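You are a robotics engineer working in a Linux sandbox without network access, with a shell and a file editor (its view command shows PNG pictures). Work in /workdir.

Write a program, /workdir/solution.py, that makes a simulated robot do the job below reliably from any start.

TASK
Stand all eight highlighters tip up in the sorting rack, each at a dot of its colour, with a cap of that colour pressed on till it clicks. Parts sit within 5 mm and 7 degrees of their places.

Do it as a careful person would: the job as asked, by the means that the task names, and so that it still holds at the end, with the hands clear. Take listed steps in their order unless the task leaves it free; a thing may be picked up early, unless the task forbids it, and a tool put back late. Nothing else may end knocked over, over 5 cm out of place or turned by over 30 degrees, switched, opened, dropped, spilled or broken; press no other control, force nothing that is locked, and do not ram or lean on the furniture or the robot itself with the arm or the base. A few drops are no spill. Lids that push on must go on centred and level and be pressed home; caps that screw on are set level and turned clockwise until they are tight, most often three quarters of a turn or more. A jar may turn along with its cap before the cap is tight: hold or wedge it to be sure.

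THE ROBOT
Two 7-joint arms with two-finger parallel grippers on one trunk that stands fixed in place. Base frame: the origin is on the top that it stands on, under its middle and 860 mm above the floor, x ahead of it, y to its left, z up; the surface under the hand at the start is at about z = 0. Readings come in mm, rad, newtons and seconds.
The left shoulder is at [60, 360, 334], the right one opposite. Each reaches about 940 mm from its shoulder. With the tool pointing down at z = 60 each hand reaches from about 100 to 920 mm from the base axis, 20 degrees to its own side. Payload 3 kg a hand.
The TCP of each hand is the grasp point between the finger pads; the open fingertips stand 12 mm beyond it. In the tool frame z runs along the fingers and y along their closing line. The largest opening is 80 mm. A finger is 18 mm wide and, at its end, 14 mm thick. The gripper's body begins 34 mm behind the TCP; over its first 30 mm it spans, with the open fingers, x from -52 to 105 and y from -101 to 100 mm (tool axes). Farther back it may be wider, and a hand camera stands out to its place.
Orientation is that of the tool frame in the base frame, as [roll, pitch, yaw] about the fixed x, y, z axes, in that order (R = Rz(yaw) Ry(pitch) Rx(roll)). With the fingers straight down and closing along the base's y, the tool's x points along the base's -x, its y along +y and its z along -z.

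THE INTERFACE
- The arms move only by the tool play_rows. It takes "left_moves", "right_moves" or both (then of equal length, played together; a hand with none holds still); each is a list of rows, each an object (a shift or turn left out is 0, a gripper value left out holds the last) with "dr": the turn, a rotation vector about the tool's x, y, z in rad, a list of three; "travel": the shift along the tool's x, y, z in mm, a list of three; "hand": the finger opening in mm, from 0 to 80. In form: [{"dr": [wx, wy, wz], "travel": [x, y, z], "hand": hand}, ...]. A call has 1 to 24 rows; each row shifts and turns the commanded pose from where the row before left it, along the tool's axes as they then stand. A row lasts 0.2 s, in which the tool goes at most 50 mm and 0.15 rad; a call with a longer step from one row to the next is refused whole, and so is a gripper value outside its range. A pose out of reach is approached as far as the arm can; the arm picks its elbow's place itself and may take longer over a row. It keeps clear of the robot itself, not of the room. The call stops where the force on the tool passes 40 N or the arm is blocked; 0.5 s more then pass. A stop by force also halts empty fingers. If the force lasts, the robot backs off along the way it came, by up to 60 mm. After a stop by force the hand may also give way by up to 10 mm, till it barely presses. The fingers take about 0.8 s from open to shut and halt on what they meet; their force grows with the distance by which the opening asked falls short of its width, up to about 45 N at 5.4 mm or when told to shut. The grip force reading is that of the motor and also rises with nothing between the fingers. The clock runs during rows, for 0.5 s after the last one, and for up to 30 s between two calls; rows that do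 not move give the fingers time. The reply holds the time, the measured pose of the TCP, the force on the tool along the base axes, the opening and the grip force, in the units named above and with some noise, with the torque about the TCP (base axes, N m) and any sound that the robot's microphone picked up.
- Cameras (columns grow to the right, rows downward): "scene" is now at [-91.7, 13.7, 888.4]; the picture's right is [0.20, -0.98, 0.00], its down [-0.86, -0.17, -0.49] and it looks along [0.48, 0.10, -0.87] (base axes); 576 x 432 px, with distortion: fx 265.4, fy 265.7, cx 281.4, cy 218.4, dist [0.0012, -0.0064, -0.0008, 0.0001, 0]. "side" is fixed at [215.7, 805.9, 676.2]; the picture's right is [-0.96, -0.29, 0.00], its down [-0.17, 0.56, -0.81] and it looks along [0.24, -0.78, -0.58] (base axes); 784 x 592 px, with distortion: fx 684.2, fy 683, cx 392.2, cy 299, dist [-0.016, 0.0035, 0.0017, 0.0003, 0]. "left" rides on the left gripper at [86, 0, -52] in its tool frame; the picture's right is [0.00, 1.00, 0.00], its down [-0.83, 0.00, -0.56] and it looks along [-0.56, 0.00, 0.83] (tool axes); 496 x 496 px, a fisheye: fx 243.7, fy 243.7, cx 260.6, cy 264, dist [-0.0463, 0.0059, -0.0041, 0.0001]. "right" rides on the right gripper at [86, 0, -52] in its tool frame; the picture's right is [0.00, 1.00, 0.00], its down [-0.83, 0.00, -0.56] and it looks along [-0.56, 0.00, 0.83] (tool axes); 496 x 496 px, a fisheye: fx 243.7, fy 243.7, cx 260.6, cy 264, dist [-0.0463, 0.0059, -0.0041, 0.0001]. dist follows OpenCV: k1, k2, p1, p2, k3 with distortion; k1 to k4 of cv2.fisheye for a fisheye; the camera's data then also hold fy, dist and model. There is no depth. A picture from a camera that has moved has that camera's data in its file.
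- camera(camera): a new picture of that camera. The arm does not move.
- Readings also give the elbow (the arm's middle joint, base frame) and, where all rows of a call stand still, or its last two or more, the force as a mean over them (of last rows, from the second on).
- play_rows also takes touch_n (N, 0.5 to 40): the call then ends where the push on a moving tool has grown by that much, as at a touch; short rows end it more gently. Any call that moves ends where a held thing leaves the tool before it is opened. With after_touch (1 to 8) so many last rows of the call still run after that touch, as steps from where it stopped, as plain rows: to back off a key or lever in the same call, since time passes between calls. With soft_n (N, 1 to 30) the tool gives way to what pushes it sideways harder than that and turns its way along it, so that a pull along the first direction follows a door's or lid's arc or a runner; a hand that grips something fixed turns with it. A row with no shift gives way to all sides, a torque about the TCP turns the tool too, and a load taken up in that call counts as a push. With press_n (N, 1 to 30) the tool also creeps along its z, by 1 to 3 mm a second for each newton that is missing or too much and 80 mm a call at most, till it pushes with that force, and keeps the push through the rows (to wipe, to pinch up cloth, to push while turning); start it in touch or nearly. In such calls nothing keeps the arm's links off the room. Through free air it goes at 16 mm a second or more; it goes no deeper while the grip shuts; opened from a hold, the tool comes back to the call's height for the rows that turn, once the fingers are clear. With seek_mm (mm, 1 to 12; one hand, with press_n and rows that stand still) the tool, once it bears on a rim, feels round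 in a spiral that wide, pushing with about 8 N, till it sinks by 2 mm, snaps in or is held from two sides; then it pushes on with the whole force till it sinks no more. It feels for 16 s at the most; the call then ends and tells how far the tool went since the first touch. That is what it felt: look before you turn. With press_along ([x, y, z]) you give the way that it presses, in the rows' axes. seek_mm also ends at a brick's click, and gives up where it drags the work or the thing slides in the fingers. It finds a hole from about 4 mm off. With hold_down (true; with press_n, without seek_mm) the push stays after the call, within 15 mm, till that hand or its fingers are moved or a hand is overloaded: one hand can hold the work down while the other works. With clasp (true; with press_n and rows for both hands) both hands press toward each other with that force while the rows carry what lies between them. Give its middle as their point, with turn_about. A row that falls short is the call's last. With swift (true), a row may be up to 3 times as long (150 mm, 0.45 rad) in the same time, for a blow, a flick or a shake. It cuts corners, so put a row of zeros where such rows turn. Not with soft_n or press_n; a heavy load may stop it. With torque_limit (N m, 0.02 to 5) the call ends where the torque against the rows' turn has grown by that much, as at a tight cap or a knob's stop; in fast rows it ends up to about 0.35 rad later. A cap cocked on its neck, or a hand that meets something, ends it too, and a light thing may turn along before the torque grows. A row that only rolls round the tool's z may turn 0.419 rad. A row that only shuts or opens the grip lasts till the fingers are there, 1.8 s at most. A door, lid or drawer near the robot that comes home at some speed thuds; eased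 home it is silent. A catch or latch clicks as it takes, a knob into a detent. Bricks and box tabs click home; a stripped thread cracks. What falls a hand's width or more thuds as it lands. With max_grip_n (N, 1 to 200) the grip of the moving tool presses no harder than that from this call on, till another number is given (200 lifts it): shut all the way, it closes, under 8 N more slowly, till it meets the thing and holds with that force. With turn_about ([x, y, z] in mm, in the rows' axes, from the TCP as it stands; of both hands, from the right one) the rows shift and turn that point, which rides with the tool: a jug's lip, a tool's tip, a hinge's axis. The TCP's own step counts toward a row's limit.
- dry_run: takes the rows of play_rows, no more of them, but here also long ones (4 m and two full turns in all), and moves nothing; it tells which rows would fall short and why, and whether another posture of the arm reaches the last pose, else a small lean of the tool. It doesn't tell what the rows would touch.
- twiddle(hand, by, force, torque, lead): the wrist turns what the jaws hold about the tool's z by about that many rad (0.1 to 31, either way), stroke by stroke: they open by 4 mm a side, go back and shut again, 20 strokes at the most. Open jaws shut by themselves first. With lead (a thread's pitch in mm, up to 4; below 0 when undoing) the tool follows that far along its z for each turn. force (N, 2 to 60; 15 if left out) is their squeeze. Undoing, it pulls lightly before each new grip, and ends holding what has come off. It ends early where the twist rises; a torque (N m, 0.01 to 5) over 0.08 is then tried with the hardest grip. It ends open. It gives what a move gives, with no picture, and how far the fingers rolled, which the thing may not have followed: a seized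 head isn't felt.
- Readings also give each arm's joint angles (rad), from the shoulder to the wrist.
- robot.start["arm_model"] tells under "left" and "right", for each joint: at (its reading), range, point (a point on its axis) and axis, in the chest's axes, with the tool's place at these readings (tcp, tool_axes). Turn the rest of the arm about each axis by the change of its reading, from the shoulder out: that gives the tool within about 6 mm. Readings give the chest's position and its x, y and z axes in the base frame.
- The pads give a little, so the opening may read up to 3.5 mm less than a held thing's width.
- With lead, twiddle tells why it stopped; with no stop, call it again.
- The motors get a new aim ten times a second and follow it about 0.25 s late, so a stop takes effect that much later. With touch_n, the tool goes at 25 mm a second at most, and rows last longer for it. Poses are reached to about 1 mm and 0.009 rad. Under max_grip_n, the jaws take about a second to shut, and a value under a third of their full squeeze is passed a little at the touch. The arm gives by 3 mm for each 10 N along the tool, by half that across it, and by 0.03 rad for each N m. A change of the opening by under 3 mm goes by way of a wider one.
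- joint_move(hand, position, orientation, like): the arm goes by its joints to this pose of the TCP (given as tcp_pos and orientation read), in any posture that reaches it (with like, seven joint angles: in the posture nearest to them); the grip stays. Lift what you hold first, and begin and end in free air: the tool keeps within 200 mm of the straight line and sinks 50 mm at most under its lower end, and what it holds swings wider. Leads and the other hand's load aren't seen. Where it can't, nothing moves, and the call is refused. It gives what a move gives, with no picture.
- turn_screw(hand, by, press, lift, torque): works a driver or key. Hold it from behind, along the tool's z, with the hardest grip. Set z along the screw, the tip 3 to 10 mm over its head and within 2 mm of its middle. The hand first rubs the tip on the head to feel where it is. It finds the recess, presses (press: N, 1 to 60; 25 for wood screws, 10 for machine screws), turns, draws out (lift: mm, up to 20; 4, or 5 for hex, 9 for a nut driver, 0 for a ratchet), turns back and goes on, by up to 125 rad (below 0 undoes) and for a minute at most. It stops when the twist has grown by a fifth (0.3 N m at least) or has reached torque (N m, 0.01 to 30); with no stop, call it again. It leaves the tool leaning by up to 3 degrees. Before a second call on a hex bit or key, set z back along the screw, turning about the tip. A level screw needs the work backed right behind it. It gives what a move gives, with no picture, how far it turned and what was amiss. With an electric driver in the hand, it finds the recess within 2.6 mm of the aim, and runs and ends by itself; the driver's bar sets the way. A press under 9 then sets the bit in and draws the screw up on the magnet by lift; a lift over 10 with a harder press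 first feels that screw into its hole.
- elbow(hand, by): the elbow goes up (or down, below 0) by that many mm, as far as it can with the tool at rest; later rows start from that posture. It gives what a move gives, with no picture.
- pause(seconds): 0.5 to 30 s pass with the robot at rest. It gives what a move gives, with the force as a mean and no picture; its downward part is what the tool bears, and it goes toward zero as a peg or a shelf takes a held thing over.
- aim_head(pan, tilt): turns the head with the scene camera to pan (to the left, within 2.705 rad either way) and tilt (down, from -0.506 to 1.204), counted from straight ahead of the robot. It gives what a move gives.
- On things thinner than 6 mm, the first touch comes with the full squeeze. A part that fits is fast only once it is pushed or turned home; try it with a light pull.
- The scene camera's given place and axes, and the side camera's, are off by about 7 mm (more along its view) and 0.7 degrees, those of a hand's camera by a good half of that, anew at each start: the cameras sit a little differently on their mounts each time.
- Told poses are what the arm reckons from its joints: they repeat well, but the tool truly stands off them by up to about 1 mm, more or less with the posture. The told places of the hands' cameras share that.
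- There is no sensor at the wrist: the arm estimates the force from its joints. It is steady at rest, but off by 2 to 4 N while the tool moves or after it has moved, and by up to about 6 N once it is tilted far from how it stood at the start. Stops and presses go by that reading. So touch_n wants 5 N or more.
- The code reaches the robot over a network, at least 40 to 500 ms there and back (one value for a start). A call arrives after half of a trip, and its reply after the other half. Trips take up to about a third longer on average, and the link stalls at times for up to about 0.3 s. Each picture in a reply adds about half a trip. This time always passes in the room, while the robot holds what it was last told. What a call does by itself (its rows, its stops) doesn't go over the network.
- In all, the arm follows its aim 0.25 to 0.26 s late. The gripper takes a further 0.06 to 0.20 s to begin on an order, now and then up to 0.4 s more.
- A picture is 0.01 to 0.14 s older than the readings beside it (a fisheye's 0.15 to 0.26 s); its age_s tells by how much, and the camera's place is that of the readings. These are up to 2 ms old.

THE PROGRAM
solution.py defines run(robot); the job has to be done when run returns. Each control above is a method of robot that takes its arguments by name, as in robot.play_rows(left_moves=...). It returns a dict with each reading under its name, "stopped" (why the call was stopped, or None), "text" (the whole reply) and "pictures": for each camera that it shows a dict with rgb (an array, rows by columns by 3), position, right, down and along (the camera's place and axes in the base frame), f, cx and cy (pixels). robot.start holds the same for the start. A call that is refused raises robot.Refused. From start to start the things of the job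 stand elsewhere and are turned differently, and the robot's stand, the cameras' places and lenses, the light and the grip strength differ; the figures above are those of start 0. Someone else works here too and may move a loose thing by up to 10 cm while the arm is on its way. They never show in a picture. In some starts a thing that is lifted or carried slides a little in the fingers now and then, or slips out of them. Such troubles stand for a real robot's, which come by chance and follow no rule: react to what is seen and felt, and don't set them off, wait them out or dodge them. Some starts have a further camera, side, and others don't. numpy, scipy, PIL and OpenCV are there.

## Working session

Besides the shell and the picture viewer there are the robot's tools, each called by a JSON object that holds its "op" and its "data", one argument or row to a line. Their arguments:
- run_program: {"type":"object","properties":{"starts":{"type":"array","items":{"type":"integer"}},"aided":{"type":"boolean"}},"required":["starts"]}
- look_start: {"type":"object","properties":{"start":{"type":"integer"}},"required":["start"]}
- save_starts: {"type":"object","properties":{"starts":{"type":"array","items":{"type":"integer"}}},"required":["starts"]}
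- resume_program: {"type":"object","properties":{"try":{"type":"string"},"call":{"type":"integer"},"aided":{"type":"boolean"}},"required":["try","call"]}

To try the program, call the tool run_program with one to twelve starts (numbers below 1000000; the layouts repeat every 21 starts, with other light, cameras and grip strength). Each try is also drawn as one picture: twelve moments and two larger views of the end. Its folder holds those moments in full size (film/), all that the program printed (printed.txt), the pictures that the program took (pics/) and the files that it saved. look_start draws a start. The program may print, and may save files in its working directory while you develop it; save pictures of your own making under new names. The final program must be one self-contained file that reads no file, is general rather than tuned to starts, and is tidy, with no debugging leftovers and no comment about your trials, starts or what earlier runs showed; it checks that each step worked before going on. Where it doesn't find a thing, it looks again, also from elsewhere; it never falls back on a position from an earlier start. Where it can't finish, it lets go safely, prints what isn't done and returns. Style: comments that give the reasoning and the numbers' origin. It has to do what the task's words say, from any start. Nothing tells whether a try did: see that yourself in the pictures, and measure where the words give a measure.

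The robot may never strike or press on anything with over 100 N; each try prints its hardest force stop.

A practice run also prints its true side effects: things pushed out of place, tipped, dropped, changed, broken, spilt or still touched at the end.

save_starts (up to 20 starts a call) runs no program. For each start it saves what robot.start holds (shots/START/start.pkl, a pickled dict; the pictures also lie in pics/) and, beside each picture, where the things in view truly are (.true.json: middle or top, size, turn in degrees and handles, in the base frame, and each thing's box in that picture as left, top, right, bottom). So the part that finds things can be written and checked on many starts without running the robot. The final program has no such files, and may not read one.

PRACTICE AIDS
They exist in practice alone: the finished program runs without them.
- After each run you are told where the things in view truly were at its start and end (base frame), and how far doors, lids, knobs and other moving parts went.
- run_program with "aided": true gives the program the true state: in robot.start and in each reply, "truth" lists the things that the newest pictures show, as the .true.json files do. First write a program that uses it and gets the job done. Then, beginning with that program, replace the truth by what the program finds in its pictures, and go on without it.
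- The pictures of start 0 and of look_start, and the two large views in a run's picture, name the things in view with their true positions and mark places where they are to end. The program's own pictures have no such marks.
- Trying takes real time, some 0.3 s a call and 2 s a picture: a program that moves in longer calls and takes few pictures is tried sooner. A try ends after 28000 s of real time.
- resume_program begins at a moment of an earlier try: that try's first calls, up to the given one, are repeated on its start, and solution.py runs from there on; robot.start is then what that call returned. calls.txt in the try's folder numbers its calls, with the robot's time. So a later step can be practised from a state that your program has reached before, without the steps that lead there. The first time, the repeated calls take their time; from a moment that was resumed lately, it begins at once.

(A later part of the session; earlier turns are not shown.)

```bash
cd /workdir && cat src/g_job.py
```

```text
# --------------------------------------------------------------------------------------------- the table

# The camera's heights. From the first the hand passes over anything and a cap is still a patch of some
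# 100 pixels; from the second parts can be measured for about 250 mm around.
HIGH, CLOSE = 470.0, 260.0
ALL_ROUND = np.arange(8) * np.pi / 4


class Bench:
    """What lies where, and how the arms get about and look at it."""

    def __init__(self, robot):
        self.link = Link(robot)
        self.arms = [Arm(self.link, "right"), Arm(self.link, "left")]
        self.usable = list(self.arms)
        self.arm = self.arms[0]  # the one at work; the other rests
        self.rack = None
        self.done = [0] * HOLES  # for each hole: 1 once its pen stands, 2 once that is capped
        self.parts = []  # those known to lie on the table
        self.places = []  # where parts have lain, so that the table is known to be there
        self.held = None  # in the tool's frame

        # The scene camera's pole leans back from a foot at the base's origin, and it is aimed at the work.
        scene = robot.start["pictures"]["scene"]
        eye, along = np.array(scene["position"]), np.array(scene["along"])
        self.middle = eye - along * eye[2] / along[2]
        self.pole = np.vstack([balls_between([0, 0, 0], [0, 0, 105], 60, 35), balls_between([0, 0, 140], eye, 38, 35)])
        self.lookouts = [self.middle + [x, y, 0] for x, y in ((0, 0), (0, -300), (0, 280), (-180, -120), (170, -100))]
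        for arm in self.arms:
            # High up and out to its own side, a hand is out of the other's way.
            pose = Pose(np.array([450.0, 500.0 * np.sign(arm.points[1][1]), 520.0]), frame(-UP, -heading(0)))
            arm.rest = self.planner(arm, self.other(arm).joints).posture([pose], hand_boxes(80))[0]

    def other(self, arm):
        return self.arms[arm is self.arms[0]]

    @property
    def standing(self):
        return {hole for hole in range(HOLES) if self.done[hole]}

    def known(self, shape, colour):
        return [part for part in self.parts if part.kind == (shape, colour)]

    def lacking(self):
        """The colours of which fewer pens or caps are known to lie about than the rack still needs."""
        needed = [(shape, colour) for colour, done in zip(self.rack.colours, self.done) for shape in (PEN, CAP)[done:]]
        return sorted({kind[1] for kind in needed if len(self.known(*kind)) < needed.count(kind)})

    # ---- getting about

    def planner(self, arm, other_joints=None, standing=None, spots=()):
        """A planner for the arm. Unless told otherwise, the other arm rests and pens stand where they do now."""
        other = self.other(arm)
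        q = other.rest if other_joints is None else other_joints
        hand = other.tool_at(q).out([(0, -60, -55), (0, 60, -55), (0, 0, -35), (60, 0, -70)])
        # The robot will not bring a hand or link closer to an arm's foot than about 35 mm; links keep 10 anyway.
        tall = [self.pole, other.foot + [0, 0, 0, 26], other.forward(q[None])[2][0], np.c_[hand, np.full(4, 65)]]
        low = [np.vstack([arm.foot, other.foot]) + [0, 0, 0, 36]]
        spots = [*spots, *self.places]
        if self.rack is not None:
            for hole in self.standing if standing is None else standing:
                tall.append(balls_between(self.rack.hole(hole) + 10 * UP, self.rack.hole(hole) + 100 * UP, 14, 15))
            low.append(self.rack.balls())
            spots += [self.rack.hole(hole) for hole in (0, HOLES // 2, HOLES - 1)]
        area = np.array([(*self.middle[:2], 500)] + [(*spot[:2], 220) for spot in spots])
        return Planner(arm, np.vstack(tall), np.vstack(low), area)

    def try_routes(self, arm, q):
        """Whether the arm got to the posture. Where the robot refuses a way, the next one is tried."""
        start = arm.joints
        for route in islice(self.planner(arm, self.other(arm).joints).routes(q, hand_boxes(arm.gap, self.held)), 4):
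            try:
                for posture in route:
                    arm.swing(posture)
                return True
            except Refusal:
                if np.abs(arm.joints - start).max() > 0.02:
                    break
        return False

    def retire(self, arm):
        """Take the arm to its resting place. Where no way leads there, one may from higher up."""
        for _ in range(4):
            if self.try_routes(arm, arm.rest):
                return
            arm.slide((arm.tool.shifted(70 * UP), 25))
        raise Trouble(f"no free way back was found for the {arm.name} arm")

    def travel(self, arm, q):
        """Take the arm to a posture, if need be by way of its resting place, where it has room to turn."""
        if not self.try_routes(arm, q):
            self.retire(arm)
            if not self.try_routes(arm, q):
                arm.barred.append(arm.tool_at(q))
                raise Trouble(f"no free way was found for the {arm.name} arm")

    def use(self, arm):
        """Make this the arm at work."""
        other = self.other(arm)
        if np.abs(other.joints - other.rest).max() > 0.3:
            self.retire(other)
        self.arm = arm

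    def back_off(self):
        """Straight up is free from wherever the hand goes low."""
        tool = self.arm.tool
        if tool.p[2] < 185:
            self.arm.slide((tool.shifted(min(190 - tool.p[2], 100) * UP), 12))

    # ---- looking

    def look_at(self, target, distance, tilt=0.0, yaws=ALL_ROUND, arms=None):
        """A view down on the target with the picture's lower edge toward one of the yaws, tilted toward its
        upper edge; None if no arm can take it."""
        options = []
        for arm in arms or self.usable:
            # The fingers fill the picture's lower part, so the target is put 0.3 rad over its middle.
            gaze = arm.mount @ Pose(np.zeros(3), spin([0.3, 0, 0]))
            planner = self.planner(arm, spots=[target])
            for yaw in yaws:
                along = -np.cos(tilt) * UP - np.sin(tilt) * heading(yaw)
                eye = Pose(target - distance * along, frame(along, np.cross(UP, heading(yaw))))
                q, cost = planner.posture([eye @ gaze.inverse()], hand_boxes(80))
                options.append((cost + 0.7 * (arm is not self.arm), arm, q))
        cost, arm, q = min(options, key=lambda option: option[0])
        if not np.isfinite(cost):
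            return None
        try:
            self.use(arm)
            self.travel(arm, q)
        except Trouble as trouble:
            print(f"On the way to a viewpoint: {trouble}")
            return None
        return arm.look()

    def behind_rack(self, view):
        """A test of which points the rack, or what stands in it, hides in this view."""
        def hidden(points):
            eye, points = self.rack.pose.into(view.camera.p), self.rack.pose.into(points)
            covered = through_box(eye, points, np.r_[-RACK_HALF + 2, -36], np.r_[RACK_HALF - 2, 1])
            for hole in self.standing:
                foot = self.rack.pose.into(self.rack.hole(hole))
                covered |= through_box(eye, points, foot - [11, 11, 0], foot + [11, 11, 112])
            return covered
        return hidden

    def note(self, view):
        """Bring the rack's place and the list of lying parts up to date with a view."""
        if view is None:
            return
        self.rack = self.rack.followed(view)
        hidden = self.behind_rack(view)
        seen, kept = lying_parts(view, hidden), []
        for old in self.parts:
            new = next((part for part in seen if part.same(old)), None)
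            if new is None:
                there = view.share_of(old.colour, old.at(np.linspace(4, old.shape.length - 4, 16))) > 0.5
                if there or not in_full_view(view, old, hidden):
                    kept.append(old)
            elif new.grain > max(old.grain, 1.0) and np.linalg.norm(new.middle - old.middle) < 7:
                seen.remove(new)  # the older picture was the sharper
                kept.append(old)
        # A part that touches another of its colour makes a patch of its own once the known one is left out.
        self.parts = kept + seen + lying_parts(view, hidden, kept + seen)
        self.places += [part.middle for part in self.parts
                        if all(np.linalg.norm(part.middle - place) > 20 for place in self.places)]

    def clues(self, view):
        """Where the view has patches that may be lacking parts: of their colours, and narrow or among others."""
        places = np.array(self.places + [self.middle])
        for colour in self.lacking():
            for points in patches(view, colour, self.behind_rack(view), self.parts):
                spot, (narrow, wide) = points.mean(0), half_widths(points)
                away = np.linalg.norm(places - spot, axis=1).min()
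                if wide > 8 and (away < 130 or narrow < 14 and wide < 90 and away < 450):
                    yield spot * [1, 1, 0]

    def search(self):
        """Look for lacking parts from high up, and closely wherever that gives a clue."""
        tried = []
        for lookout in self.lookouts:
            view = self.look_at(lookout, HIGH) if self.lacking() else None
            while view is not None:
                # A spot gets a second look, from another side, when a further lookout shows it too.
                spots = [spot for spot in self.clues(view)
                         if sum(1 + (seen is view) for seen, old in tried if np.linalg.norm(spot - old) < 50) < 2]
                if not spots:
                    break
                spot = min(spots, key=lambda spot: np.linalg.norm(spot - self.middle))
                again = any(np.linalg.norm(spot - old) < 50 for _, old in tried)
                tried.append((view, spot))
                self.note(self.look_at(spot, CLOSE, 0.45 * again))

    def find_rack(self):
        """Some of the rack's dots are enough to aim the next view, and so to get all of them into one."""
        for lookout in self.lookouts:
            view = self.look_at(lookout, HIGH)
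            for _ in range(3):
                holes = [] if view is None else holes_in(view)[1]
                view = self.look_at(holes.mean(0), CLOSE) if len(holes) >= 2 else None
                self.rack = None if view is None else Rack.find(view)
                if self.rack is not None:
                    return
        raise DeadEnd("the rack was not found")

    def calibrate(self, arm):
        """Find the camera's true seat from views of the rack from differing sides and slants."""
        views, first = [], np.arctan2(*arm.tool.R[1::-1, 0])
        for turned, tilt in ((0, 0.05), (1.0, -0.7), (2.0, 0.1), (-1.0, 0.6), (-2.0, -0.7), (0, 0.7), (3.1, 0.3)):
            if len(views) < 5:
                view = self.look_at(self.rack.pose.p, 210, tilt, first + turned + np.array([0, 0.3, -0.3]), [arm])
                if view is not None and len(self.rack.match(view)[0]) >= 8:
                    views.append(view)
        if len(views) < 2:
            return False
        self.rack, arm.mount = calibrated(self.rack, arm.mount, views)
        return True

    def survey(self):
        self.find_rack()
        self.usable = [arm for arm in (self.arm, self.other(self.arm)) if self.calibrate(arm)]
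        if not self.usable:
            raise DeadEnd("neither hand's camera could see the rack's dots")
        self.search()
        # The end that is filled last is the one toward the parts, so that they are gone before it is.
        if self.places and (np.mean(self.places, 0) - self.rack.pose.p) @ self.rack.along > 0:
            self.rack = self.rack.reversed()

    def inspect(self, holes):
        """What stands in the holes, as seen from the side. A count that differs from the record is checked in
        a further view, if one can be had."""
        counts = {hole: [self.done[hole]] for hole in holes}
        target = np.mean([self.rack.hole(hole) for hole in holes], 0) + 50 * UP
        across = np.arctan2(*self.rack.along[1::-1]) + np.array([0.5, -0.5]) * np.pi
        for turned, tilt in product((0, 0.5, -0.5), (-0.85, -0.65)):
            unsure = [hole for hole in holes if len(set(counts[hole])) == len(counts[hole])]
            view = self.look_at(target, 250, tilt, across + turned) if unsure else None
            for hole in [] if view is None else unsure:
                counts[hole].insert(0, self.rack.content(view, hole)[0])
        return [max(counts[hole], key=counts[hole].count) for hole in holes]


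# ----------------------------------------------------------------------------------------------- the job

RELEASE = {PEN: 24.0, CAP: 30.0}  # openings that leave about 5 mm on either side of a part


class Job(Bench):
    """Taking, moving and fitting the parts."""

    # ---- choosing

    def crowding(self, grip):
        """By how many mm the fingers would come closer than 2 mm to another lying part."""
        balls = [balls_between(part.at(5), part.at(part.shape.length - 5), 7 if part.shape is PEN else 9, 6)
                 for part in self.parts if not part.same(grip.part)]
        room = box_room(*stacked([grip.tool]), hand_boxes(grip.gap), np.vstack(balls + [np.zeros((0, 4))]))
        return max(2 - room[0], 0)

    def approaches(self, arm, hole, held):
        """The possible approaches to a hole, each with its posture and cost, the best first.

        Up to 0.7 rad aslant of the row the fingers still keep clear of the last pen. The hand then waits on
        the side away from the empty holes. If the hand's body would meet the rack, a pen is let go a little
        over the hole's floor.
        """
        planner, boxes = self.planner(arm, standing=self.standing - {hole}), hand_boxes(RELEASE[held.shape])
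        seats = (HOLE_FLOOR, HOLE_FLOOR + 5, HOLE_FLOOR + 10) if held.shape is PEN else (CAP_SEAT,)
        found = []
        for slant, side in ((0, 1), (0, -1), (0.35, -1), (-0.35, 1), (0.7, -1), (-0.7, 1)):
            for seat in seats:
                way = Approach(held, self.rack.hole(hole), spin(slant * UP) @ self.rack.along, side, seat)
                if box_room(*stacked([way.tool(seat - 3)]), boxes, planner.things)[0] > 0:
                    q, cost = planner.posture([way.wait, way.tool(way.entry), way.tool(seat)], boxes)
                    if np.isfinite(cost):
                        found.append((way, q, cost + 0.5 * abs(slant) + (seat - seats[0]) / 20))
                    break
        return sorted(found, key=lambda option: option[2])

    def best_grip(self, arm, part, hole):
        """The arm's best grip on a part, with its posture and cost: for that hole, or with none, to move it."""
        planner = self.planner(arm, standing=None if hole is None else self.standing | {hole})
        best, at_rack = (None, None, np.inf), {}
        for grip, worse in sorted(grips_on(part, hole is not None), key=lambda option: option[1]):
< truncated lines 287-316 >
...one that lies badly or is in the way."""
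        colour = self.rack.colours[hole]
        self.search()  # a part whose place is not known could be in the way
        parts = self.known(shape, colour)
        if not parts:
            raise DeadEnd(f"no {colour} {shape.name} was found")
        # The hand's body reaches 105 mm out, so a pen in this hole could bar the way to parts around it.
        near = [part for part in self.parts if np.linalg.norm(part.middle - self.rack.hole(hole)) < 150]
        shut_in = [part for part in near if shape is PEN and self.choose([part], hole) is None]
        neighbours = [other for other in self.parts
                      if other not in parts and any(other.distance(part.middle) < 45 for part in parts)]
        for candidates, purpose in ((shut_in, None), (parts, hole), (parts, None), (neighbours, None)):
            choice = self.choose(candidates, purpose)
            if choice is not None:
                self.pick(*choice)
                if purpose is None:
                    self.lay_down(hole)
                return
        if not any(arm.barred for arm in self.arms):
            raise DeadEnd(f"no {colour} {shape.name} lies where a hand can take it")
        for arm in self.arms:
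            arm.barred.clear()

    def sight_lying(self, old):
        """The part as the view from straight over it shows it."""
        view = self.arm.look()
        self.note(view)
        part = next((part for part in self.parts if part.same(old)), None)
        if part is old:  # the rack or a neighbour hides some of its outline
            self.parts.remove(old)
            part, share, _ = fit_lying(view, old, beside(self.behind_rack(view), self.parts, old.colour))
            self.parts += [part] * int(share > 0.45)
        if part not in self.parts or part.axis @ old.axis < 0.96:
            raise Trouble(f"the {old} does not lie as it was seen before")
        return part

    def pick(self, arm, grip, q):
        self.use(arm)
        arm.set_gap(grip.gap)
        self.travel(arm, q)
        grip = replace(grip, part=self.sight_lying(grip.part))
        if self.crowding(grip) > 5:
            raise Trouble(f"there is no room for the fingers beside the {grip.part}")

        # The last 25 mm, where a finger could land on a neighbour, are gone by touch.
        arm.glide(grip.tool.shifted(25 * UP))
        arm.slide((grip.tool.shifted(22 * UP), 3), (grip.tool, 3), touch_n=7)
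        if arm.tool.distance(grip.tool) > 4:
            arm.barred.append(grip.tool)
            raise Trouble(f"the fingers did not get down to the {grip.part}")
        arm.play([{"hand": 0.0}, {}])
        self.parts.remove(grip.part)
        self.held = grip.held(arm.tool)
        self.feel_grip()
        arm.glide(arm.tool.shifted(130 * UP))
        self.measure_held(arm.look())

    def feel_grip(self):
        """A pen reads 12 mm between the pads and a cap 15 to 20; empty pads shut."""
        if self.held is not None and self.arm.gap < 6:
            lost, self.held = self.held, None
            raise Trouble(f"the {lost} is not in the fingers")

    def measure_held(self, view):
        self.feel_grip()
        part, share, _ = in_fingers(view, self.held)
        # Half of a pen's outline fits even if it is the wrong way round; half of a cap's may be lost to its clip.
        if share < (0.58 if part.shape is PEN else 0.3):
            raise Trouble(f"the {self.held} cannot be made out in the fingers")
        self.held = part.carried(view.tool.inverse())

    def free_places(self):
        """Ways to lay the held part down clear of the rack and of other parts, the handiest first. One that
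        has swung far in the fingers is set down on its lower end."""
        held, centre, boxes = self.held, np.mean(self.places, 0), hand_boxes(RELEASE[self.held.shape])
        way = np.sign(held.axis[0])
        lean = np.clip(np.arctan2(-way * held.axis[2], abs(held.axis[0])), -0.35, 0.35)
        planner, options = self.planner(self.arm), []
        for place, angle in product(self.places + [centre], ALL_ROUND):
            part, R = lying(*held.kind, place, heading(angle)), leaning(way * heading(angle), lean)
            line = part.at(np.linspace(0, part.shape.length, 9))
            room = min([segment_distance(line, self.rack.hole(0), self.rack.hole(HOLES - 1)).min() - 100]
                       + [other.distance(line).min() for other in self.parts])
            turned = Rotation.from_matrix(R.T @ self.arm.tool.R).magnitude()
            if room > 24:
                options.append((np.linalg.norm(place - centre) / 10 + 3 * turned - min(room, 50), part, R))
        for _, part, R in sorted(options, key=lambda option: option[0]):
            tool = Pose(part.middle - R @ held.middle, R)
            level = min(lowest(*stacked([tool]), boxes)[0] - 0.5, (tool @ held.pose).out(held.shape.skin)[:, 2].min())
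            tool = tool.shifted((0.3 - level) * UP)
            q, cost = planner.posture([tool.shifted(80 * UP), tool], boxes)
            if cost < 3:
                yield part, tool, q

    def lay_down(self, hole=None):
        """Lay the held part on the table, if it can be at a place from which it can be taken for the hole."""
        arm, places = self.arm, list(islice(self.free_places(), 40))
        if not places:
            raise Trouble(f"no free place was found for the {self.held}")
        good = (place for place in places
                if hole is None or any(self.best_grip(taker, place[0], hole)[2] < 3 for taker in self.usable))
        part, tool, q = next(good, places[0])
        self.travel(arm, q)
        self.feel_grip()
        arm.glide(tool.shifted(25 * UP))
        for _ in range(2):  # a second time, in case the first stop came from the force reading's drift
            if arm.tool.p[2] > tool.p[2] + 3:
                arm.slide((tool, 3), touch_n=7)
        self.let_go()
        self.parts.append(replace(part, grain=COARSEST))
        arm.glide(arm.tool.shifted(80 * UP))
        self.note(arm.look())

    def let_go(self):
        self.arm.play([{"hand": RELEASE[self.held.shape]}, {}])
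        self.held = None

    # ---- at the rack

    def sight_rack(self, view, hole):
        """Shift the rack to where this view has its dots: the arm's own errors change with its posture."""
        before, self.rack = self.rack, self.rack.followed(view)
        if self.rack is not before:
            raise Trouble("the rack is not where it was")
        numbers, pixels = self.rack.match(view)
        if len(numbers) < 2:
            view = self.look_at(self.rack.pose.p, CLOSE, arms=[self.arm])
            self.rack = self.rack if view is None else self.rack.followed(view)
            raise Trouble("too few of the rack's dots were seen in their places")
        dots = self.rack.dots()[numbers]
        weights = 1 / (60 + np.linalg.norm(dots - self.rack.hole(hole), axis=1)) ** 2
        shift = np.average(view.on_level(pixels, RACK_TOP) - dots, axis=0, weights=weights)
        self.rack = self.rack.moved(*shift[:2])

    def sight_hole(self, view, hole):
        """What stands in the hole, which has to agree with the record."""
        count, part = self.rack.content(view, hole)
        if count != self.done[hole]:
            raise Trouble(f"the picture shows {('no pen', 'a bare pen', 'a capped pen')[count]} in the hole")
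        return part

    def place(self, hole, attempt):
        """Stand the held pen in the hole, or press the held cap onto the pen there. Each further attempt
        comes from another side."""
        arm, ways = self.arm, self.approaches(self.arm, hole, self.held)
        if not ways:
            raise Trouble(f"the {self.held} cannot be brought to the hole as it sits in the fingers")
        way, q, _ = ways[attempt % len(ways)]
        self.travel(arm, q)
        view = arm.look()
        self.measure_held(view)
        self.sight_rack(view, hole)
        pen = self.sight_hole(view, hole)
        wait, way = way.wait, replace(way, held=self.held, hole=self.rack.hole(hole))
        if pen is None:
            self.push_in(way)
        else:
            self.put_over(way, pen)
            self.press_home()
        self.leave(hole, way, wait)

    def leave(self, hole, way, wait):
        self.let_go()
        self.done[hole] += 1
        self.arm.glide(self.arm.tool.shifted(4 * UP - 30 * way.ahead), wait)
        self.sight_hole(self.arm.look(), hole)

    def foot_level(self):
        self.feel_grip()
        return self.held.carried(self.arm.tool).pose.p[2]

    def push_in(self, way):
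        """A stop takes 0.25 s, so the rows are short where the pen may meet the rim or the floor. The hole
        takes a pen that is up to 2 mm off. One that lands on the rim is lifted and tried around that spot,
        since feeling about with it would drag the loose rack along."""
        level = way.entry
        for reach, quarters in ((0, 0), (2, 0), (2, 3), (2, 2), (2, 1), (3.5, 0.5), (3.5, 3.5), (3.5, 2.5), (3.5, 1.5)):
            tool = partial(way.tool, aside=reach * spin(quarters * np.pi / 2 * UP) @ way.ahead)
            self.arm.glide(tool(level))
            self.arm.slide((tool(RACK_TOP + 4), 3), (tool(RACK_TOP - 6), 1.7), (tool(way.seat + 4), 4.5),
                           (tool(way.seat), 1.5), touch_n=7)
            if not RACK_TOP - 12 < self.foot_level() < RACK_TOP + 8:
                break
            level = self.foot_level() + 8
        if way.seat + 6 < self.foot_level() <= RACK_TOP - 12:
            self.arm.press_down(8, soft_n=3)
        if self.foot_level() > HOLE_FLOOR + 16:
            raise Trouble("the pen did not go into its hole")

    def put_over(self, way, pen):
        """The cap follows the pen's axis from the nib down; the cone of the pen's neck centres it."""
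        def over(level):
            lean = (pen.at(PEN.length) - way.hole) * [1, 1, 0] / (NIB - RACK_TOP)
            return way.tool(level, lean * (min(level, NIB) - RACK_TOP))

        self.arm.glide(over(way.entry))
        self.link.clicked = False
        touched = self.arm.slide((over(NIB + 5), 3.1), (over(NIB - 7), 2.5), (over(CAP_SEAT + 5), 4.1),
                                 (over(CAP_SEAT - 8), 1.5), touch_n=7)
        if self.foot_level() > NIB - 8 or not (touched or self.link.clicked):
            raise Trouble("the cap did not go over the nib")

    def press_home(self):
        """A cap clicks at some 10 N. One that stays silent under 28 N and is at its seat was home already."""
        for force in (12, 12, 20, 28):
            if self.link.clicked:
                return
            if self.foot_level() < CAP_SEAT - 16:
                raise Trouble("the cap met no pen")
            self.arm.press_down(force)
        if not self.link.clicked and self.foot_level() > CAP_SEAT + 4:
            raise Trouble("the cap did not click")

    def press_loose_cap(self, hole):
        """Take hold of a cap that has fallen onto its pen, and press it home."""
        grip = grips_on(lying(CAP, self.rack.colours[hole], self.middle, heading(0)), True)[0][0]
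        ways = [(*way, arm) for arm in self.usable for way in self.approaches(arm, hole, grip.held(grip.tool))]
        if not ways:
            raise DeadEnd("the loose cap cannot be reached")
        way, q, _, arm = min(ways, key=lambda option: option[2])
        self.use(arm)
        arm.set_gap(RELEASE[CAP])
        self.travel(arm, q)
        self.sight_rack(arm.look(), hole)
        way = replace(way, hole=self.rack.hole(hole))
        arm.glide(way.tool(CAP_SEAT + 4, -30 * way.ahead), way.tool(CAP_SEAT + 3))
        arm.play([{"hand": 0.0}, {}])
        self.held, self.link.clicked = way.held, False
        self.press_home()
        self.leave(hole, way, way.wait)

    # ---- the whole

    def take_stock(self, hole, where):
        """After a mishap at some place, find out what lies around there and what is in the hole."""
        self.note(self.look_at(where * [1, 1, 0], CLOSE))
        if np.linalg.norm((where - self.rack.hole(hole))[:2]) < 200:
            count, = self.inspect([hole])
            if count == 2 and self.done[hole] < 2:
                self.done[hole] = 1
                self.press_loose_cap(hole)
            self.done[hole] = count

    def recover(self):
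        """Get the hand clear after a mishap."""
        if self.arm.gap < 6:
            self.held = None
        if self.held is None and self.arm.gap < RELEASE[PEN]:
            self.arm.set_gap(RELEASE[CAP])
        self.back_off()

    def fill(self, hole):
        """Stand a pen in the hole and cap it. That takes four steps if all goes well."""
        attempt, mishap = 0, None
        for arm in self.arms:
            arm.barred.clear()
        for _ in range(30):
            try:
                if self.held is None and mishap is not None:
                    where, mishap = mishap, None
                    self.take_stock(hole, where)
                if self.done[hole] == 2 and self.held is None:
                    return
                wanted = (PEN, CAP, None)[self.done[hole]], self.rack.colours[hole]
                if self.held is None:
                    attempt = 0
                    self.fetch(hole, wanted[0])
                elif attempt < 2 and self.held.kind == wanted and self.held.axis[0] > 0.5:
                    attempt += 1
                    self.place(hole, attempt - 1)
                else:
                    self.lay_down(hole)
            except Trouble as trouble:
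                print(f"Hole {hole + 1}: {trouble}")
                mishap = self.arm.tool.p
                self.recover()
                if isinstance(trouble, DeadEnd):
                    return

    def finish(self):
        """Lay down what is still held, look over the rack and take the hands away."""
        for _ in range(3):
            try:
                if self.held is not None:
                    self.lay_down()
                if self.standing:
                    self.done = [min(pair) for pair in zip(self.done, self.inspect(range(HOLES)))]
                self.retire(self.arm)
                self.use(self.arm)
                return
            except Trouble as trouble:
                print(f"While clearing away: {trouble}")
                self.recover()

    def report(self):
        if self.rack is None:
            return "Not done: no highlighter is in the rack."
        undone = [f"hole {hole + 1} ({colour}) has no {('pen', 'cap')[done]}"
                  for hole, (colour, done) in enumerate(zip(self.rack.colours, self.done)) if done < 2]
        return "Not done: " + ", ".join(undone) + "." if undone else "All eight highlighters stand capped in the rack."


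def run(robot):
    job = Job(robot)
    try:
        job.survey()
        for hole in range(HOLES):
            job.fill(hole)
    except Trouble as trouble:
        print(f"Giving up: {trouble}")
    job.finish()
    print(job.report())
```

```bash
cd /workdir && sed -n 280,322p src/g_job.py; cat dev/z_debug.py dev/z_faults.py; cat dev/calls.py; cat dev/replay.py
```

```text
        return sorted(found, key=lambda option: option[2])

    def best_grip(self, arm, part, hole):
        """The arm's best grip on a part, with its posture and cost: for that hole, or with none, to move it."""
        planner = self.planner(arm, standing=None if hole is None else self.standing | {hole})
        best, at_rack = (None, None, np.inf), {}
        for grip, worse in sorted(grips_on(part, hole is not None), key=lambda option: option[1]):
            # No posture costs much under 0.7, so a grip that is worse by the rest need not be planned.
            crowding = self.crowding(grip) if worse < best[2] - 0.7 else np.inf
            worse += 0.4 * crowding
            if crowding > 4 or worse > best[2] - 0.7:
                continue
            q, cost = planner.posture([grip.hover, grip.tool], hand_boxes(grip.gap))
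            if hole is not None and np.isfinite(cost):
                stance = grip.height, grip.lean
                if stance not in at_rack:
                    at_rack[stance] = self.approaches(arm, hole, grip.held(grip.tool))
                cost += at_rack[stance][0][2] / 2 if at_rack[stance] else np.inf
            if cost + worse < best[2]:
                best = grip, q, cost + worse
        return best

    def choose(self, parts, hole):
        """Which of the parts to take, with which arm, grip and posture; None if none can be taken."""
        options = []
        for arm, part in product(self.usable, parts):
            grip, q, cost = self.best_grip(arm, part, hole)
            # A part close to the rack goes first, before standing pens are in the hand's way there.
            away = segment_distance(part.middle, self.rack.hole(0), self.rack.hole(HOLES - 1))
            options.append((cost + min(away, 200) / 60 + 0.5 * (arm is not self.arm), arm, grip, q))
        best = min(options, key=lambda option: option[0], default=[np.inf])
        return best[1:] if np.isfinite(best[0]) else None

    # ---- on the table

    def fetch(self, hole, shape):
        """Take a part for the hole, or first move one that lies badly or is in the way."""
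        colour = self.rack.colours[hole]
        self.search()  # a part whose place is not known could be in the way
        parts = self.known(shape, colour)
        if not parts:
            raise DeadEnd(f"no {colour} {shape.name} was found")
        # The hand's body reaches 105 mm out, so a pen in this hole could bar the way to parts around it.


# ======== development wrapper ========
import pickle, os, time, traceback
LOG = []
class Spy:
    def __init__(s, robot):
        s.r = robot; s.start = robot.start; s.Refused = robot.Refused; s.n = 0; s.truth = robot.start.get('truth'); s.last = robot.start
    def __getattr__(s, name):
        def f(**k):
            s.n += 1
            try: r = getattr(s.r, name)(**k)
            except s.Refused as e:
                print('  REFUSED', s.n, name, str(e)[:150]); LOG.append(dict(n=s.n, name=name, args=k, refused=str(e))); raise
            d = {a: b for a, b in r.items() if a != 'pictures'}
            if r.get('pictures'):
                d['pics'] = {c: {a: b for a, b in p.items() if a != 'rgb'} for c, p in r['pictures'].items()}
                d['rgb'] = {c: cv2.imencode('.png', np.ascontiguousarray(p['rgb']))[1].tobytes() for c, p in r['pictures'].items()} if KEEP_RGB else None
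                s.truth = r.get('truth')
            else: s.last = r
            LOG.append(dict(n=s.n, name=name, args=k, reply=d))
            if r.get('heard') and r['heard'] != 'snap': print('  heard', s.n, r['heard'])
            if r.get('stopped') and 'touch_n' not in k: print('  stopped', s.n, name, r['stopped'][:150])
            if s.n > MAXCALLS: raise KeyboardInterrupt
            return r
        return f
KEEP_RGB = False
def plain(o):
    if isinstance(o, Pose): return ('Pose', o.p, o.R)
    if isinstance(o, Shape): return ('Shape', o.name)
    if isinstance(o, Part): return ('Part', plain(o.shape), o.colour, plain(o.pose), o.grain)
    if isinstance(o, Rack): return ('Rack', plain(o.pose), o.colours)
    if isinstance(o, (list, set)): return [plain(x) for x in o]
    if isinstance(o, tuple): return ('T',) + tuple(plain(x) for x in o)
    return o
def unplain(o):
    if isinstance(o, list): return [unplain(x) for x in o]
    if isinstance(o, tuple):
        if o[0] == 'Pose': return Pose(o[1], o[2])
        if o[0] == 'Shape': return {'pen': PEN, 'cap': CAP}.get(o[1], CAPPED)
        if o[0] == 'Part': return Part(unplain(o[1]), o[2], unplain(o[3]), o[4])
        if o[0] == 'Rack': return Rack(unplain(o[1]), o[2])
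        return tuple(unplain(x) for x in o[1:])
    return o
def snap(j): return dict({k: plain(getattr(j, k)) for k in ('rack', 'parts', 'places', 'done', 'held')}, arm=j.arm.name, mounts=[plain(a.mount) for a in j.arms], rests=[a.rest for a in j.arms])
def r1(v): return np.round(np.asarray(v, float), 1).tolist()
def wrap(cls, name, before=None, after=None):
    old = getattr(cls, name)
    def new(self, *a, **k):
        b = before(self, *a, **k) if before else None
        out = old(self, *a, **k)
        if after: after(self, out, b, *a, **k)
        return out
    setattr(cls, name, new)
def mark(name):
    def f(j, *a, **k):
        LOG.append(dict(n=SPY.n, name='@' + name, state=snap(j), args=[plain(x) for x in a if isinstance(x, (int, Shape, Part))]))
        return j.held, j.rack
    return f
def near_truth(p):
    if not SPY.truth: return ''
    c = min((np.array(t['centre']) for t in SPY.truth if ('cap' in t['name']) == (p.shape is CAP)), key=lambda c: np.linalg.norm(c - p.middle), default=None)
    return '' if c is None else f'err{r1((p.middle - c) @ p.pose.R)}'
def T(): return f'[{SPY.n} {SPY.last["clock"]:.0f}s]'
def angle_between(a, b): return np.arccos(np.clip(a @ b, -1, 1))
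wrap(Job, 'calibrate', None, lambda j, o, b, arm: print(T(), 'cal', o, arm.name, r1(arm.mount.p), r1(np.degrees(Rotation.from_matrix(CAMERA_AXES.T @ arm.mount.R).as_rotvec())), 'rack', r1(j.rack.pose.p[:2]), r1(np.degrees(np.arctan2(*j.rack.along[1::-1])))))
wrap(Job, 'survey', None, lambda j, o, b: print(T(), 'surveyed', len(j.parts), 'parts'))
wrap(Job, 'find_rack', None, lambda j, o, b: print(T(), 'rack found'))
wrap(Job, 'inspect', mark('inspect'), lambda j, o, b, holes: print(T(), 'inspect', list(holes), o))
wrap(Job, 'search', lambda j: j.lacking() and print(T(), 'search', j.lacking()))
wrap(Job, 'press_loose_cap', lambda j, h: print(T(), 'press loose cap'))
wrap(Job, 'recover', lambda j: print(T(), 'recover'))
def pick_before(j, arm, g, q):
    mark('pick')(j); print(T(), g.part, arm.name[0], np.round(g.part.middle[:2]).astype(int).tolist(), f'h{g.height} l{g.lean} g{g.gap:.0f}' + f' k{g.skew}' * bool(g.skew) + ' B' * g.backward)
wrap(Job, 'pick', pick_before)
wrap(Job, 'fill', mark('fill')); wrap(Job, 'place', mark('place')); wrap(Job, 'note', mark('note'))
wrap(Job, 'lay_down', lambda j, h=None: (mark('lay_down')(j), print(T(), 'lay down', j.held)))
def held_after(j, o, b, view):
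    h = j.held; w = h.carried(view.tool); sh = fit(view, w, (.01,) * 3 + (1e-4,) * 2, 0)[1]
    d = (h.pose.p - b[0].pose.p) @ h.pose.R; a = np.degrees(angle_between(h.axis, b[0].axis))
    if VERBOSE or np.abs(d).max() > 4 or a > 3 or sh < 0.6: print(f'   held d{r1(d)} a{a:.1f} sh{sh:.2f} gap{j.arm.gap}', near_truth(w))
wrap(Job, 'measure_held', mark('measure_held'), held_after)
wrap(Job, 'sight_rack', mark('sight_rack'), lambda j, o, b, view, hole: (VERBOSE or np.linalg.norm(j.rack.pose.p - b[1].pose.p) > 2.5) and print('   rack', r1((j.rack.pose.p - b[1].pose.p)[:2]), len(j.rack.match(view)[0])))
def hole_after(j, o, b, view, hole):
    if o is None: return
    sh = fit(view, o, (.01,) * 3 + (1e-4,) * 2, 0, lambda p: p[..., 2] < 48)[1]
    if VERBOSE or sh < 0.6: print('   standing', o.shape.name, r1(o.at(o.shape.length) - j.rack.hole(hole) * [1, 1, 0]), f'sh{sh:.2f}')
wrap(Job, 'sight_hole', mark('sight_hole'), hole_after)
def foot_after(j, o, b):
    f = j.held.carried(j.arm.tool).pose.p; h = min((j.rack.hole(i) for i in range(8)), key=lambda h: np.linalg.norm((h - f)[:2]))
    key = SPY.n
    fine = SPY.last.get('heard') == 'snap' or (j.held.shape is PEN and f[2] < 14) or (j.held.shape is CAP and f[2] < CAP_SEAT + 6 and not j.link.clicked and j.__dict__.get('_c') != id(j.held))
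    j._c = id(j.held)
    if getattr(j, '_k', None) != key and (VERBOSE or not fine): print('   foot', r1(f - h * [1, 1, 0]), 'F', SPY.last[j.arm.name + '_contact_force'], SPY.last.get('heard', ''), (SPY.last['stopped'] or '')[:60])
    j._k = key
wrap(Job, 'foot_level', None, foot_after)
wrap(Job, 'let_go', lambda j: VERBOSE and foot_after(j, 0, 0))
_run = run
def run(robot):
    global SPY
    SPY = Spy(robot)
    if RESUME:
        old = pickle.load(open(f'/workdir/{RESUME[0]}/log.pkl', 'rb'))
        SPY.start = dict(old[0]['reply'], **{k: v for k, v in robot.start.items() if k != 'pictures'}); SPY.start['pictures'] = old[0]['reply']['pics']; SPY.n = RESUME[1]
        st = [e for e in old if 'state' in e and e['n'] == RESUME[1]][0]['state']
        def prepare(j):
            for k in ('rack', 'parts', 'places', 'done', 'held'): setattr(j, k, unplain(st[k]))
            for a, m, r in zip(j.arms, st['mounts'], st['rests']): a.mount, a.rest = unplain(m), r
            j.arm = [a for a in j.arms if a.name == st['arm']][0]
        Job.survey = prepare
    d = {a: b for a, b in SPY.start.items() if a != 'pictures'}; d['pics'] = {c: {a: b for a, b in p.items() if a != 'rgb'} for c, p in SPY.start['pictures'].items()}
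    LOG.append(dict(n=0, name='start', reply=d))
    try: _run(SPY)
    except KeyboardInterrupt: print('stopped early')
    except Exception: traceback.print_exc(); print(traceback.format_exc()[-1500:])
    finally: pickle.dump(LOG, open('log.pkl', 'wb'))
_fill = Job.fill
def fill(j, hole):
    if j.done[hole] == 2: return
    if hole >= LAST or SPY.n > MAXCALLS: raise KeyboardInterrupt
    return _fill(j, hole)
Job.fill = fill
VERBOSE = False
MAXCALLS = 850

# ======== injected faults (development only) ========
class F: plan = None; count = 0; armed = None; job = None
def drop(j, why):
    print(T(), '*** DROP', why, j.held, r1(j.arm.tool.p)); j.arm.play([{'hand': 40.0}, {}, {}]); j.arm.play([{'hand': 0.0}, {}])
    if SPY.last.get('truth'):
        t = [t for t in SPY.last['truth'] if t['centre'][2] < 60 and (t['tilt'] < 80 or t['tilt'] > 100 or not 5 < t['centre'][2] < 10)]
        print('    odd:', [(x['name'][12:], x['centre'], x['tilt']) for x in t])
    raise Trouble('(injected) the thing left the hand')
_fetch = Job.fetch
def fetch(j, hole, shape):
    if F.plan is None:
        F.rng = np.random.default_rng(int(abs(SPY.start['right_tcp_pos'][0] * 10 + SPY.start['left_tcp_pos'][1] * 1000)) + SEED); F.job = j
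        F.plan = dict(zip(F.rng.choice(16, NFAULTS, replace=False).tolist(), F.rng.choice(KINDS, NFAULTS).tolist())); print('faults', F.plan)
    F.armed = F.plan.pop(2 * hole + (shape is CAP), F.armed)
    if F.armed == 'move':
        F.armed = None
        for i, p in enumerate(j.parts):
            if p.kind == (shape, j.rack.colours[hole]):
                j.parts[i] = replace(lying(*p.kind, p.middle + F.rng.uniform(15, 100) * heading(F.rng.uniform(0, 6.3)), spin(F.rng.normal(0, .3) * UP) @ p.axis), grain=p.grain)
                print(T(), '*** MOVED record', p, r1(p.middle[:2]), r1(j.parts[i].middle[:2]))
    return _fetch(j, hole, shape)
Job.fetch = fetch
_place = Job.place
def place(j, hole, attempt):
    if F.armed == 'lift': F.armed = None; drop(j, 'lift')
    if F.armed == 'rack':
        F.armed = None; d = F.rng.uniform(20, 100) * heading(F.rng.uniform(0, 6.3)); j.rack = j.rack.moved(*d[:2], F.rng.normal(0, .15)); print(T(), '*** RACK record', r1(d))
    return _place(j, hole, attempt)
Job.place = place
_swing = Arm.swing
def swing(a, q):
    if F.armed == 'carry' and F.job.held is not None:
        _swing(a, a.joints + F.rng.uniform(.3, .9) * (q - a.joints)); F.armed = None; drop(F.job, 'carry')
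    _swing(a, q)
    if F.armed == 'wait' and F.job.held is not None: F.armed = None; drop(F.job, 'wait')
Arm.swing = swing
def entry_fault(name):
    old = getattr(Job, name)
    def new(j, way, *a):
        if F.armed == 'entry':
            F.armed = None; s = F.rng.choice([1, 1, .8, .6]); e = way.tool(way.entry); j.arm.glide(Pose(s * e.p + (1 - s) * j.arm.tool.p, e.R)); drop(j, f'entry {s}')
        return old(j, way, *a)
    setattr(Job, name, new)
entry_fault('push_in'); entry_fault('put_over')
SEED = 0; NFAULTS = 4; KINDS = ['lift', 'carry', 'carry', 'wait', 'entry', 'move', 'rack']
MAXCALLS = 1100
import sys,pickle,glob,numpy as np
d=glob.glob(f'/workdir/runs/{sys.argv[1]}*')[0];log=pickle.load(open(d+'/log.pkl','rb'))
a,b=int(sys.argv[2]),int(sys.argv[3])
for e in log:
    if a<=e['n']<=b and not e['name'].startswith('@'):
        k=e.get('args',{});h=k.get('hand') or k.get('camera') or ('left' if 'left_moves' in k else 'right' if 'right_moves' in k else None)
        if e['name'] in('pause','camera'): continue
        if 'refused' in e: print(e['n'],e['name'],h,'REFUSED',np.round(k['position']),np.round(k['like'],2));continue
        r=e['reply'];x=''
        if e['name']=='joint_move': x=f"aim {np.round(k['position'])} like {np.round(k['like'],2)}"
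        if e['name']=='play_rows': x=f"{len(k[h+'_moves'])} rows "+str({a:b for a,b in k.items() if 'moves' not in a and a!='press_along'})
        print(e['n'],e['name'],h,r['clock'],x,'->',r[h+'_tcp_pos'],r[h+'_joint angles'],r[h+'_finger_gap'],r[h+'_contact_force'],r['stopped'],r.get('heard',''))
        if len(sys.argv)>4: print('    ',r['text'][:int(sys.argv[4])])
from common import *
load_src(globals())
np.set_printoptions(suppress=True,precision=2,linewidth=170)
src=open('/workdir/dev/z_debug.py').read();exec(src[src.index('def plain'):src.index('def snap')])
class Run:
    def __init__(s,name):
        s.dir=name if name.startswith('runs') else glob.glob(f'/workdir/runs/{name}*')[0];s.log=pickle.load(open(s.dir+'/log.pkl','rb'))
        s.cams=[e for e in s.log if e['name']=='camera'];s.files=sorted((f for f in glob.glob(s.dir+'/pics/*.png') if not f.split('/')[-1].startswith('000_')),key=lambda f:int(f.split('/')[-1].split('_')[0]))
    def now(s,n): return [e['reply'] for e in s.log if e['n']<=n and 'reply' in e and e['name']!='camera'][-1]
    def state(s,n):
        c=[e for e in s.log if 'state' in e];a=[e for e in c if e['n']>=n];st=(a[0] if a else c[-1])['state']
        return {k:(unplain(v) if k not in('rests','arm','placed') else v) for k,v in st.items()}
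    def view(s,n):
        i=[e['n'] for e in s.cams].index(n);e=s.cams[i];h=e['args']['camera'];r=s.now(n);pic=dict(e['reply']['pics'][h],rgb=cv2.imread(s.files[i])[...,::-1])
        T=Pose(np.array(r[h+'_tcp_pos']),Rotation.from_euler('xyz',r[h+'_orientation']).as_matrix())
        v=View(pic,T,s.state(n)['mounts'][h=='left'],r[h+'_finger_gap']);v.raw=np.ascontiguousarray(pic['rgb']);v.truth=e['reply'].get('truth');v.hand=h;return v
    def marks(s,name): return [e['n'] for e in s.log if e['name']=='@'+name]
def draw(v,parts,k=1,sl=np.s_[0:496,0:496],gain=1.2):
    im=np.clip(cv2.resize(v.raw[sl],None,fx=k,fy=k,interpolation=cv2.INTER_CUBIC)*float(gain),0,255).astype('u1')
    P=lambda q:tuple(((q-[sl[1].start,sl[0].start]+.5)*k).astype(int).tolist())
    for p in parts:
        pts,px,n,_=outline(v,p);seen=v.shows(p.pose.out(pts))&p.shape.sure(pts[:,0]);off=edge_offsets(v,p.colour,px,n,3)
        for q,s,o in zip(px,seen,off): cv2.circle(im,P(q),int(k>2),(0,255,255) if s and abs(o)<1 else (255,0,0) if s else (0,0,255),-1)
    return im,P
def sheet(ims,nc,f='view/a.png'):
    ims=list(ims)
    while len(ims)%nc: ims.append(np.zeros_like(ims[0]))
    cv2.imwrite('/workdir/'+f,np.vstack([np.hstack(ims[i:i+nc]) for i in range(0,len(ims),nc)])[...,::-1])
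if __name__=='__main__':
    R=Run(sys.argv[1]);ns=eval(sys.argv[2]);k=float(sys.argv[3]);ims=[]
    sl=eval(sys.argv[5]) if len(sys.argv)>5 else np.s_[0:496,0:496]
    for n in ns:
        n=min((e['n'] for e in R.cams),key=lambda m:abs(m-n));v=R.view(n);st=R.state(n+.5)
        im,P=draw(v,[st['held'].carried(v.tool)] if st['held'] else [],k,sl)
        for c,p,px in dots_in(v): cv2.drawMarker(im,P(px),(0,0,0),0,5)
        cv2.putText(im,str(n),(3,18),0,.6,(255,255,0),1);ims.append(im)
    sheet(ims,int(sys.argv[4]))
```

```bash
cd /workdir && python dev/calls.py 020_start14 770 790; ls runs | tail -30; cat runs/020_start14/printed.txt | cut -c1-220 | head -80
```

```text
771 joint_move left 1358.9 aim [418. 173. 389.] like [ 0.38 -0.41 -0.02  2.34  0.27  1.34  1.07] -> [418.6, 173.9, 388.2] [0.363, -0.408, -0.009, 2.34, 0.279, 1.342, 1.059] 30.0 [2.3, 0.6, 1.2] None 
774 joint_move left 1363.1 aim [440. -51. 179.] like [0.62 0.26 0.14 2.17 0.39 0.76 1.26] -> [439.8, -50.9, 178.3] [0.618, 0.26, 0.148, 2.164, 0.379, 0.763, 1.265] 30.0 [1.7, 0.7, 1.7] None 
777 joint_move left 1367.0 aim [ 418. -127.  389.] like [ 1.16  0.13 -0.33  1.79  0.36  1.23  1.5 ] -> [417.6, -127.2, 388.5] [1.115, 0.127, -0.278, 1.785, 0.351, 1.234, 1.508] 30.0 [2.5, 0.9, 0.3] None 
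780 joint_move left 1371.0 aim [661. -17. 490.] like [ 0.55  0.21 -0.08  1.56  0.56  0.96  0.98] -> [661.2, -16.1, 490.1] [0.557, 0.213, -0.096, 1.56, 0.564, 0.965, 0.97] 30.0 [3.1, -1.0, 3.3] None 
781 joint_move left 1373.1 aim [491.  14. 129.] like [0.42 0.46 0.08 2.03 0.79 1.07 0.73] -> [496.3, 13.1, 142.3] [0.41, 0.45, 0.072, 2.011, 0.791, 1.105, 0.749] 29.2 [8.6, -0.5, 9.1] stopped (left hand): the force on the tool passed its limit at 40 N (the readings are from after the stop); the commanded pose is now the measured one 
782 joint_move left 1376.3 aim [440. 402. 389.] like [-0.08 -0.35 -0.02  2.25 -0.03  1.54 -0.09] -> [439.3, 402.5, 388.9] [-0.075, -0.353, -0.019, 2.253, -0.031, 1.539, -0.087] 28.0 [0.3, -0.3, 2.0] None 
785 joint_move left 1381.2 aim [239. -49. 389.] like [ 0.65 -0.18  0.43  2.07  0.16  1.53  0.25] -> [239.8, -48.5, 389.1] [0.616, -0.185, 0.461, 2.066, 0.168, 1.532, 0.241] 28.0 [-2.1, 0.9, -0.4] None 
788 joint_move left 1385.6 aim [588.  73. 389.] like [0.17 0.2  0.27 1.67 0.23 1.39 1.16] -> [589.2, 73.4, 388.7] [0.168, 0.201, 0.265, 1.67, 0.237, 1.384, 1.164] 28.0 [1.4, 2.3, 0.5] None 
010_start0
011_start0
012_start11
012_start6
013_start0
014_start13
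015_start13
016_start13
017_start27
017_start32
017_start43
017_start73
018_start1051
018_start2111
018_start3155
018_start4217
019_start10502
019_start21003
019_start31504
019_start42007
019_start52508
019_start63009
019_start73512
019_start84013
020_start14
020_start15
020_start16
020_start18
020_start19
020_start20
[8 12s] rack found
[23 40s] cal True right [84.2, 4.2, -48.2] [0.1, 0.2, 0.1] rack [479.8, -100.1] -90.0
[40 70s] cal True left [92.9, -0.9, -56.5] [-0.2, 0.2, 0.1] rack [479.8, -99.5] -90.1
[40 70s] search ['green', 'purple', 'red', 'yellow']
[49 83s] surveyed 16 parts
faults {1: 'wait', 13: 'entry', 12: 'lift', 6: 'move'}
[49 83s] purple pen l [476, 97] h85 l0.17 g24
[69 121s] purple cap l [427, 179] h26 l0.17 g34
[80 147s] *** DROP wait purple cap [387.7, -85.6, 188.4]
  heard 81 thud
    odd: [('cap', [387.0, -93.0, 24.0], 0)]
Hole 1: (injected) the thing left the hand
[82 150s] recover
[89 161s] inspect [0] [1]
[89 161s] search ['purple']
[110 192s] purple cap r [270, 311] h26 l0.17 g34
[132 234s] search ['purple']
[153 269s] yellow pen r [308, 200] h85 l0.17 g24
[173 306s] search ['purple']
[194 341s] yellow cap r [203, 33] h26 l0.17 g34
[214 381s] search ['purple']
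[235 416s] red pen r [328, 109] h85 l0.17 g24
[255 456s] search ['purple']
[276 491s] red cap l [427, 345] h26 l0.3 g34
[296 535s] *** MOVED record green pen [217.9, 270.2] [189.7, 242.2]
[296 535s] *** MOVED record green pen [384.4, 328.8] [400.5, 331.2]
[296 535s] search ['purple']
[317 566s] green pen l [401, 331] h64 l-0.3 g24
Hole 4: the green pen does not lie as it was seen before
[321 574s] recover
[326 583s] search ['purple']
[347 612s] green pen r [385, 330] h85 l0.08 g24
[368 656s] search ['purple']
[389 691s] green cap r [358, 235] h26 l0.17 g34
   held d[0.1, -0.1, 0.0] a0.5 sh0.55 gap19.6 err[-0.6, 2.3, -0.7]
[409 729s] search ['purple']
[430 764s] yellow pen l [539, 288] h85 l0.17 g24
[451 806s] search ['purple']
[472 836s] yellow cap l [427, 268] h26 l0.17 g34
  REFUSED 483 joint_move it found no way there; nothing moved
[493 878s] search ['purple']
[514 910s] green pen r [218, 271] h103 l0.3 g24
   held d[-4.8, -0.3, -9.0] a5.4 sh0.70 gap12.4 err[-3.8, 0.7, -0.3]
[526 932s] lay down green pen
[533 944s] search ['purple']
[554 980s] green pen r [362, 226] h85 l0.17 g24
[573 1015s] search ['purple']
[594 1051s] green cap l [484, 357] h26 l0.17 g34
[614 1093s] search ['purple']
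[636 1125s] purple pen r [350, 50] h85 l0.17 g24
[647 1145s] *** DROP lift purple pen [327.9, 46.2, 144.8]
  heard 648 thud
    odd: [('cap', [387.0, -93.0, 24.0], 0)]
Hole 7: (injected) the thing left the hand
[649 1149s] recover
[657 1160s] inspect [6] [0]
[657 1160s] search ['purple']
[678 1194s] purple pen r [366, 52] h85 l0.17 g24
[698 1234s] search ['purple']
Hole 7: no purple cap was found
[719 1269s] recover
[719 1269s] search ['purple']
[740 1304s] red pen l [486, 222] h85 l0.17 g24
[756 1335s] *** DROP entry 1.0 red pen [479.9, 27.8, 145.4]
    odd: [('cap', [387.0, -93.0, 24.0], 0)]
Hole 8: (injected) the thing left the hand
[758 1339s] recover
[770 1356s] inspect [7] [1]
[770 1356s] search ['purple']
  stopped 781 joint_move stopped (left hand): the force on the tool passed its limit at 40 N (the readings are from after the stop); the commanded pose is now the measured one
On the way to a viewpoint: stopped (left hand): the force on the tool passed its limit at 40 N (the readings are from after the stop); the commanded pose is now the measured one
[790 1387s] red cap r [294, 366] h18 l0.08 g34
[816 1437s] inspect [0, 1, 2, 3, 4, 5, 6, 7] [2, 2, 2, 2, 2, 2, 1, 2]
Not done: hole 7 (purple) has no cap.
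```

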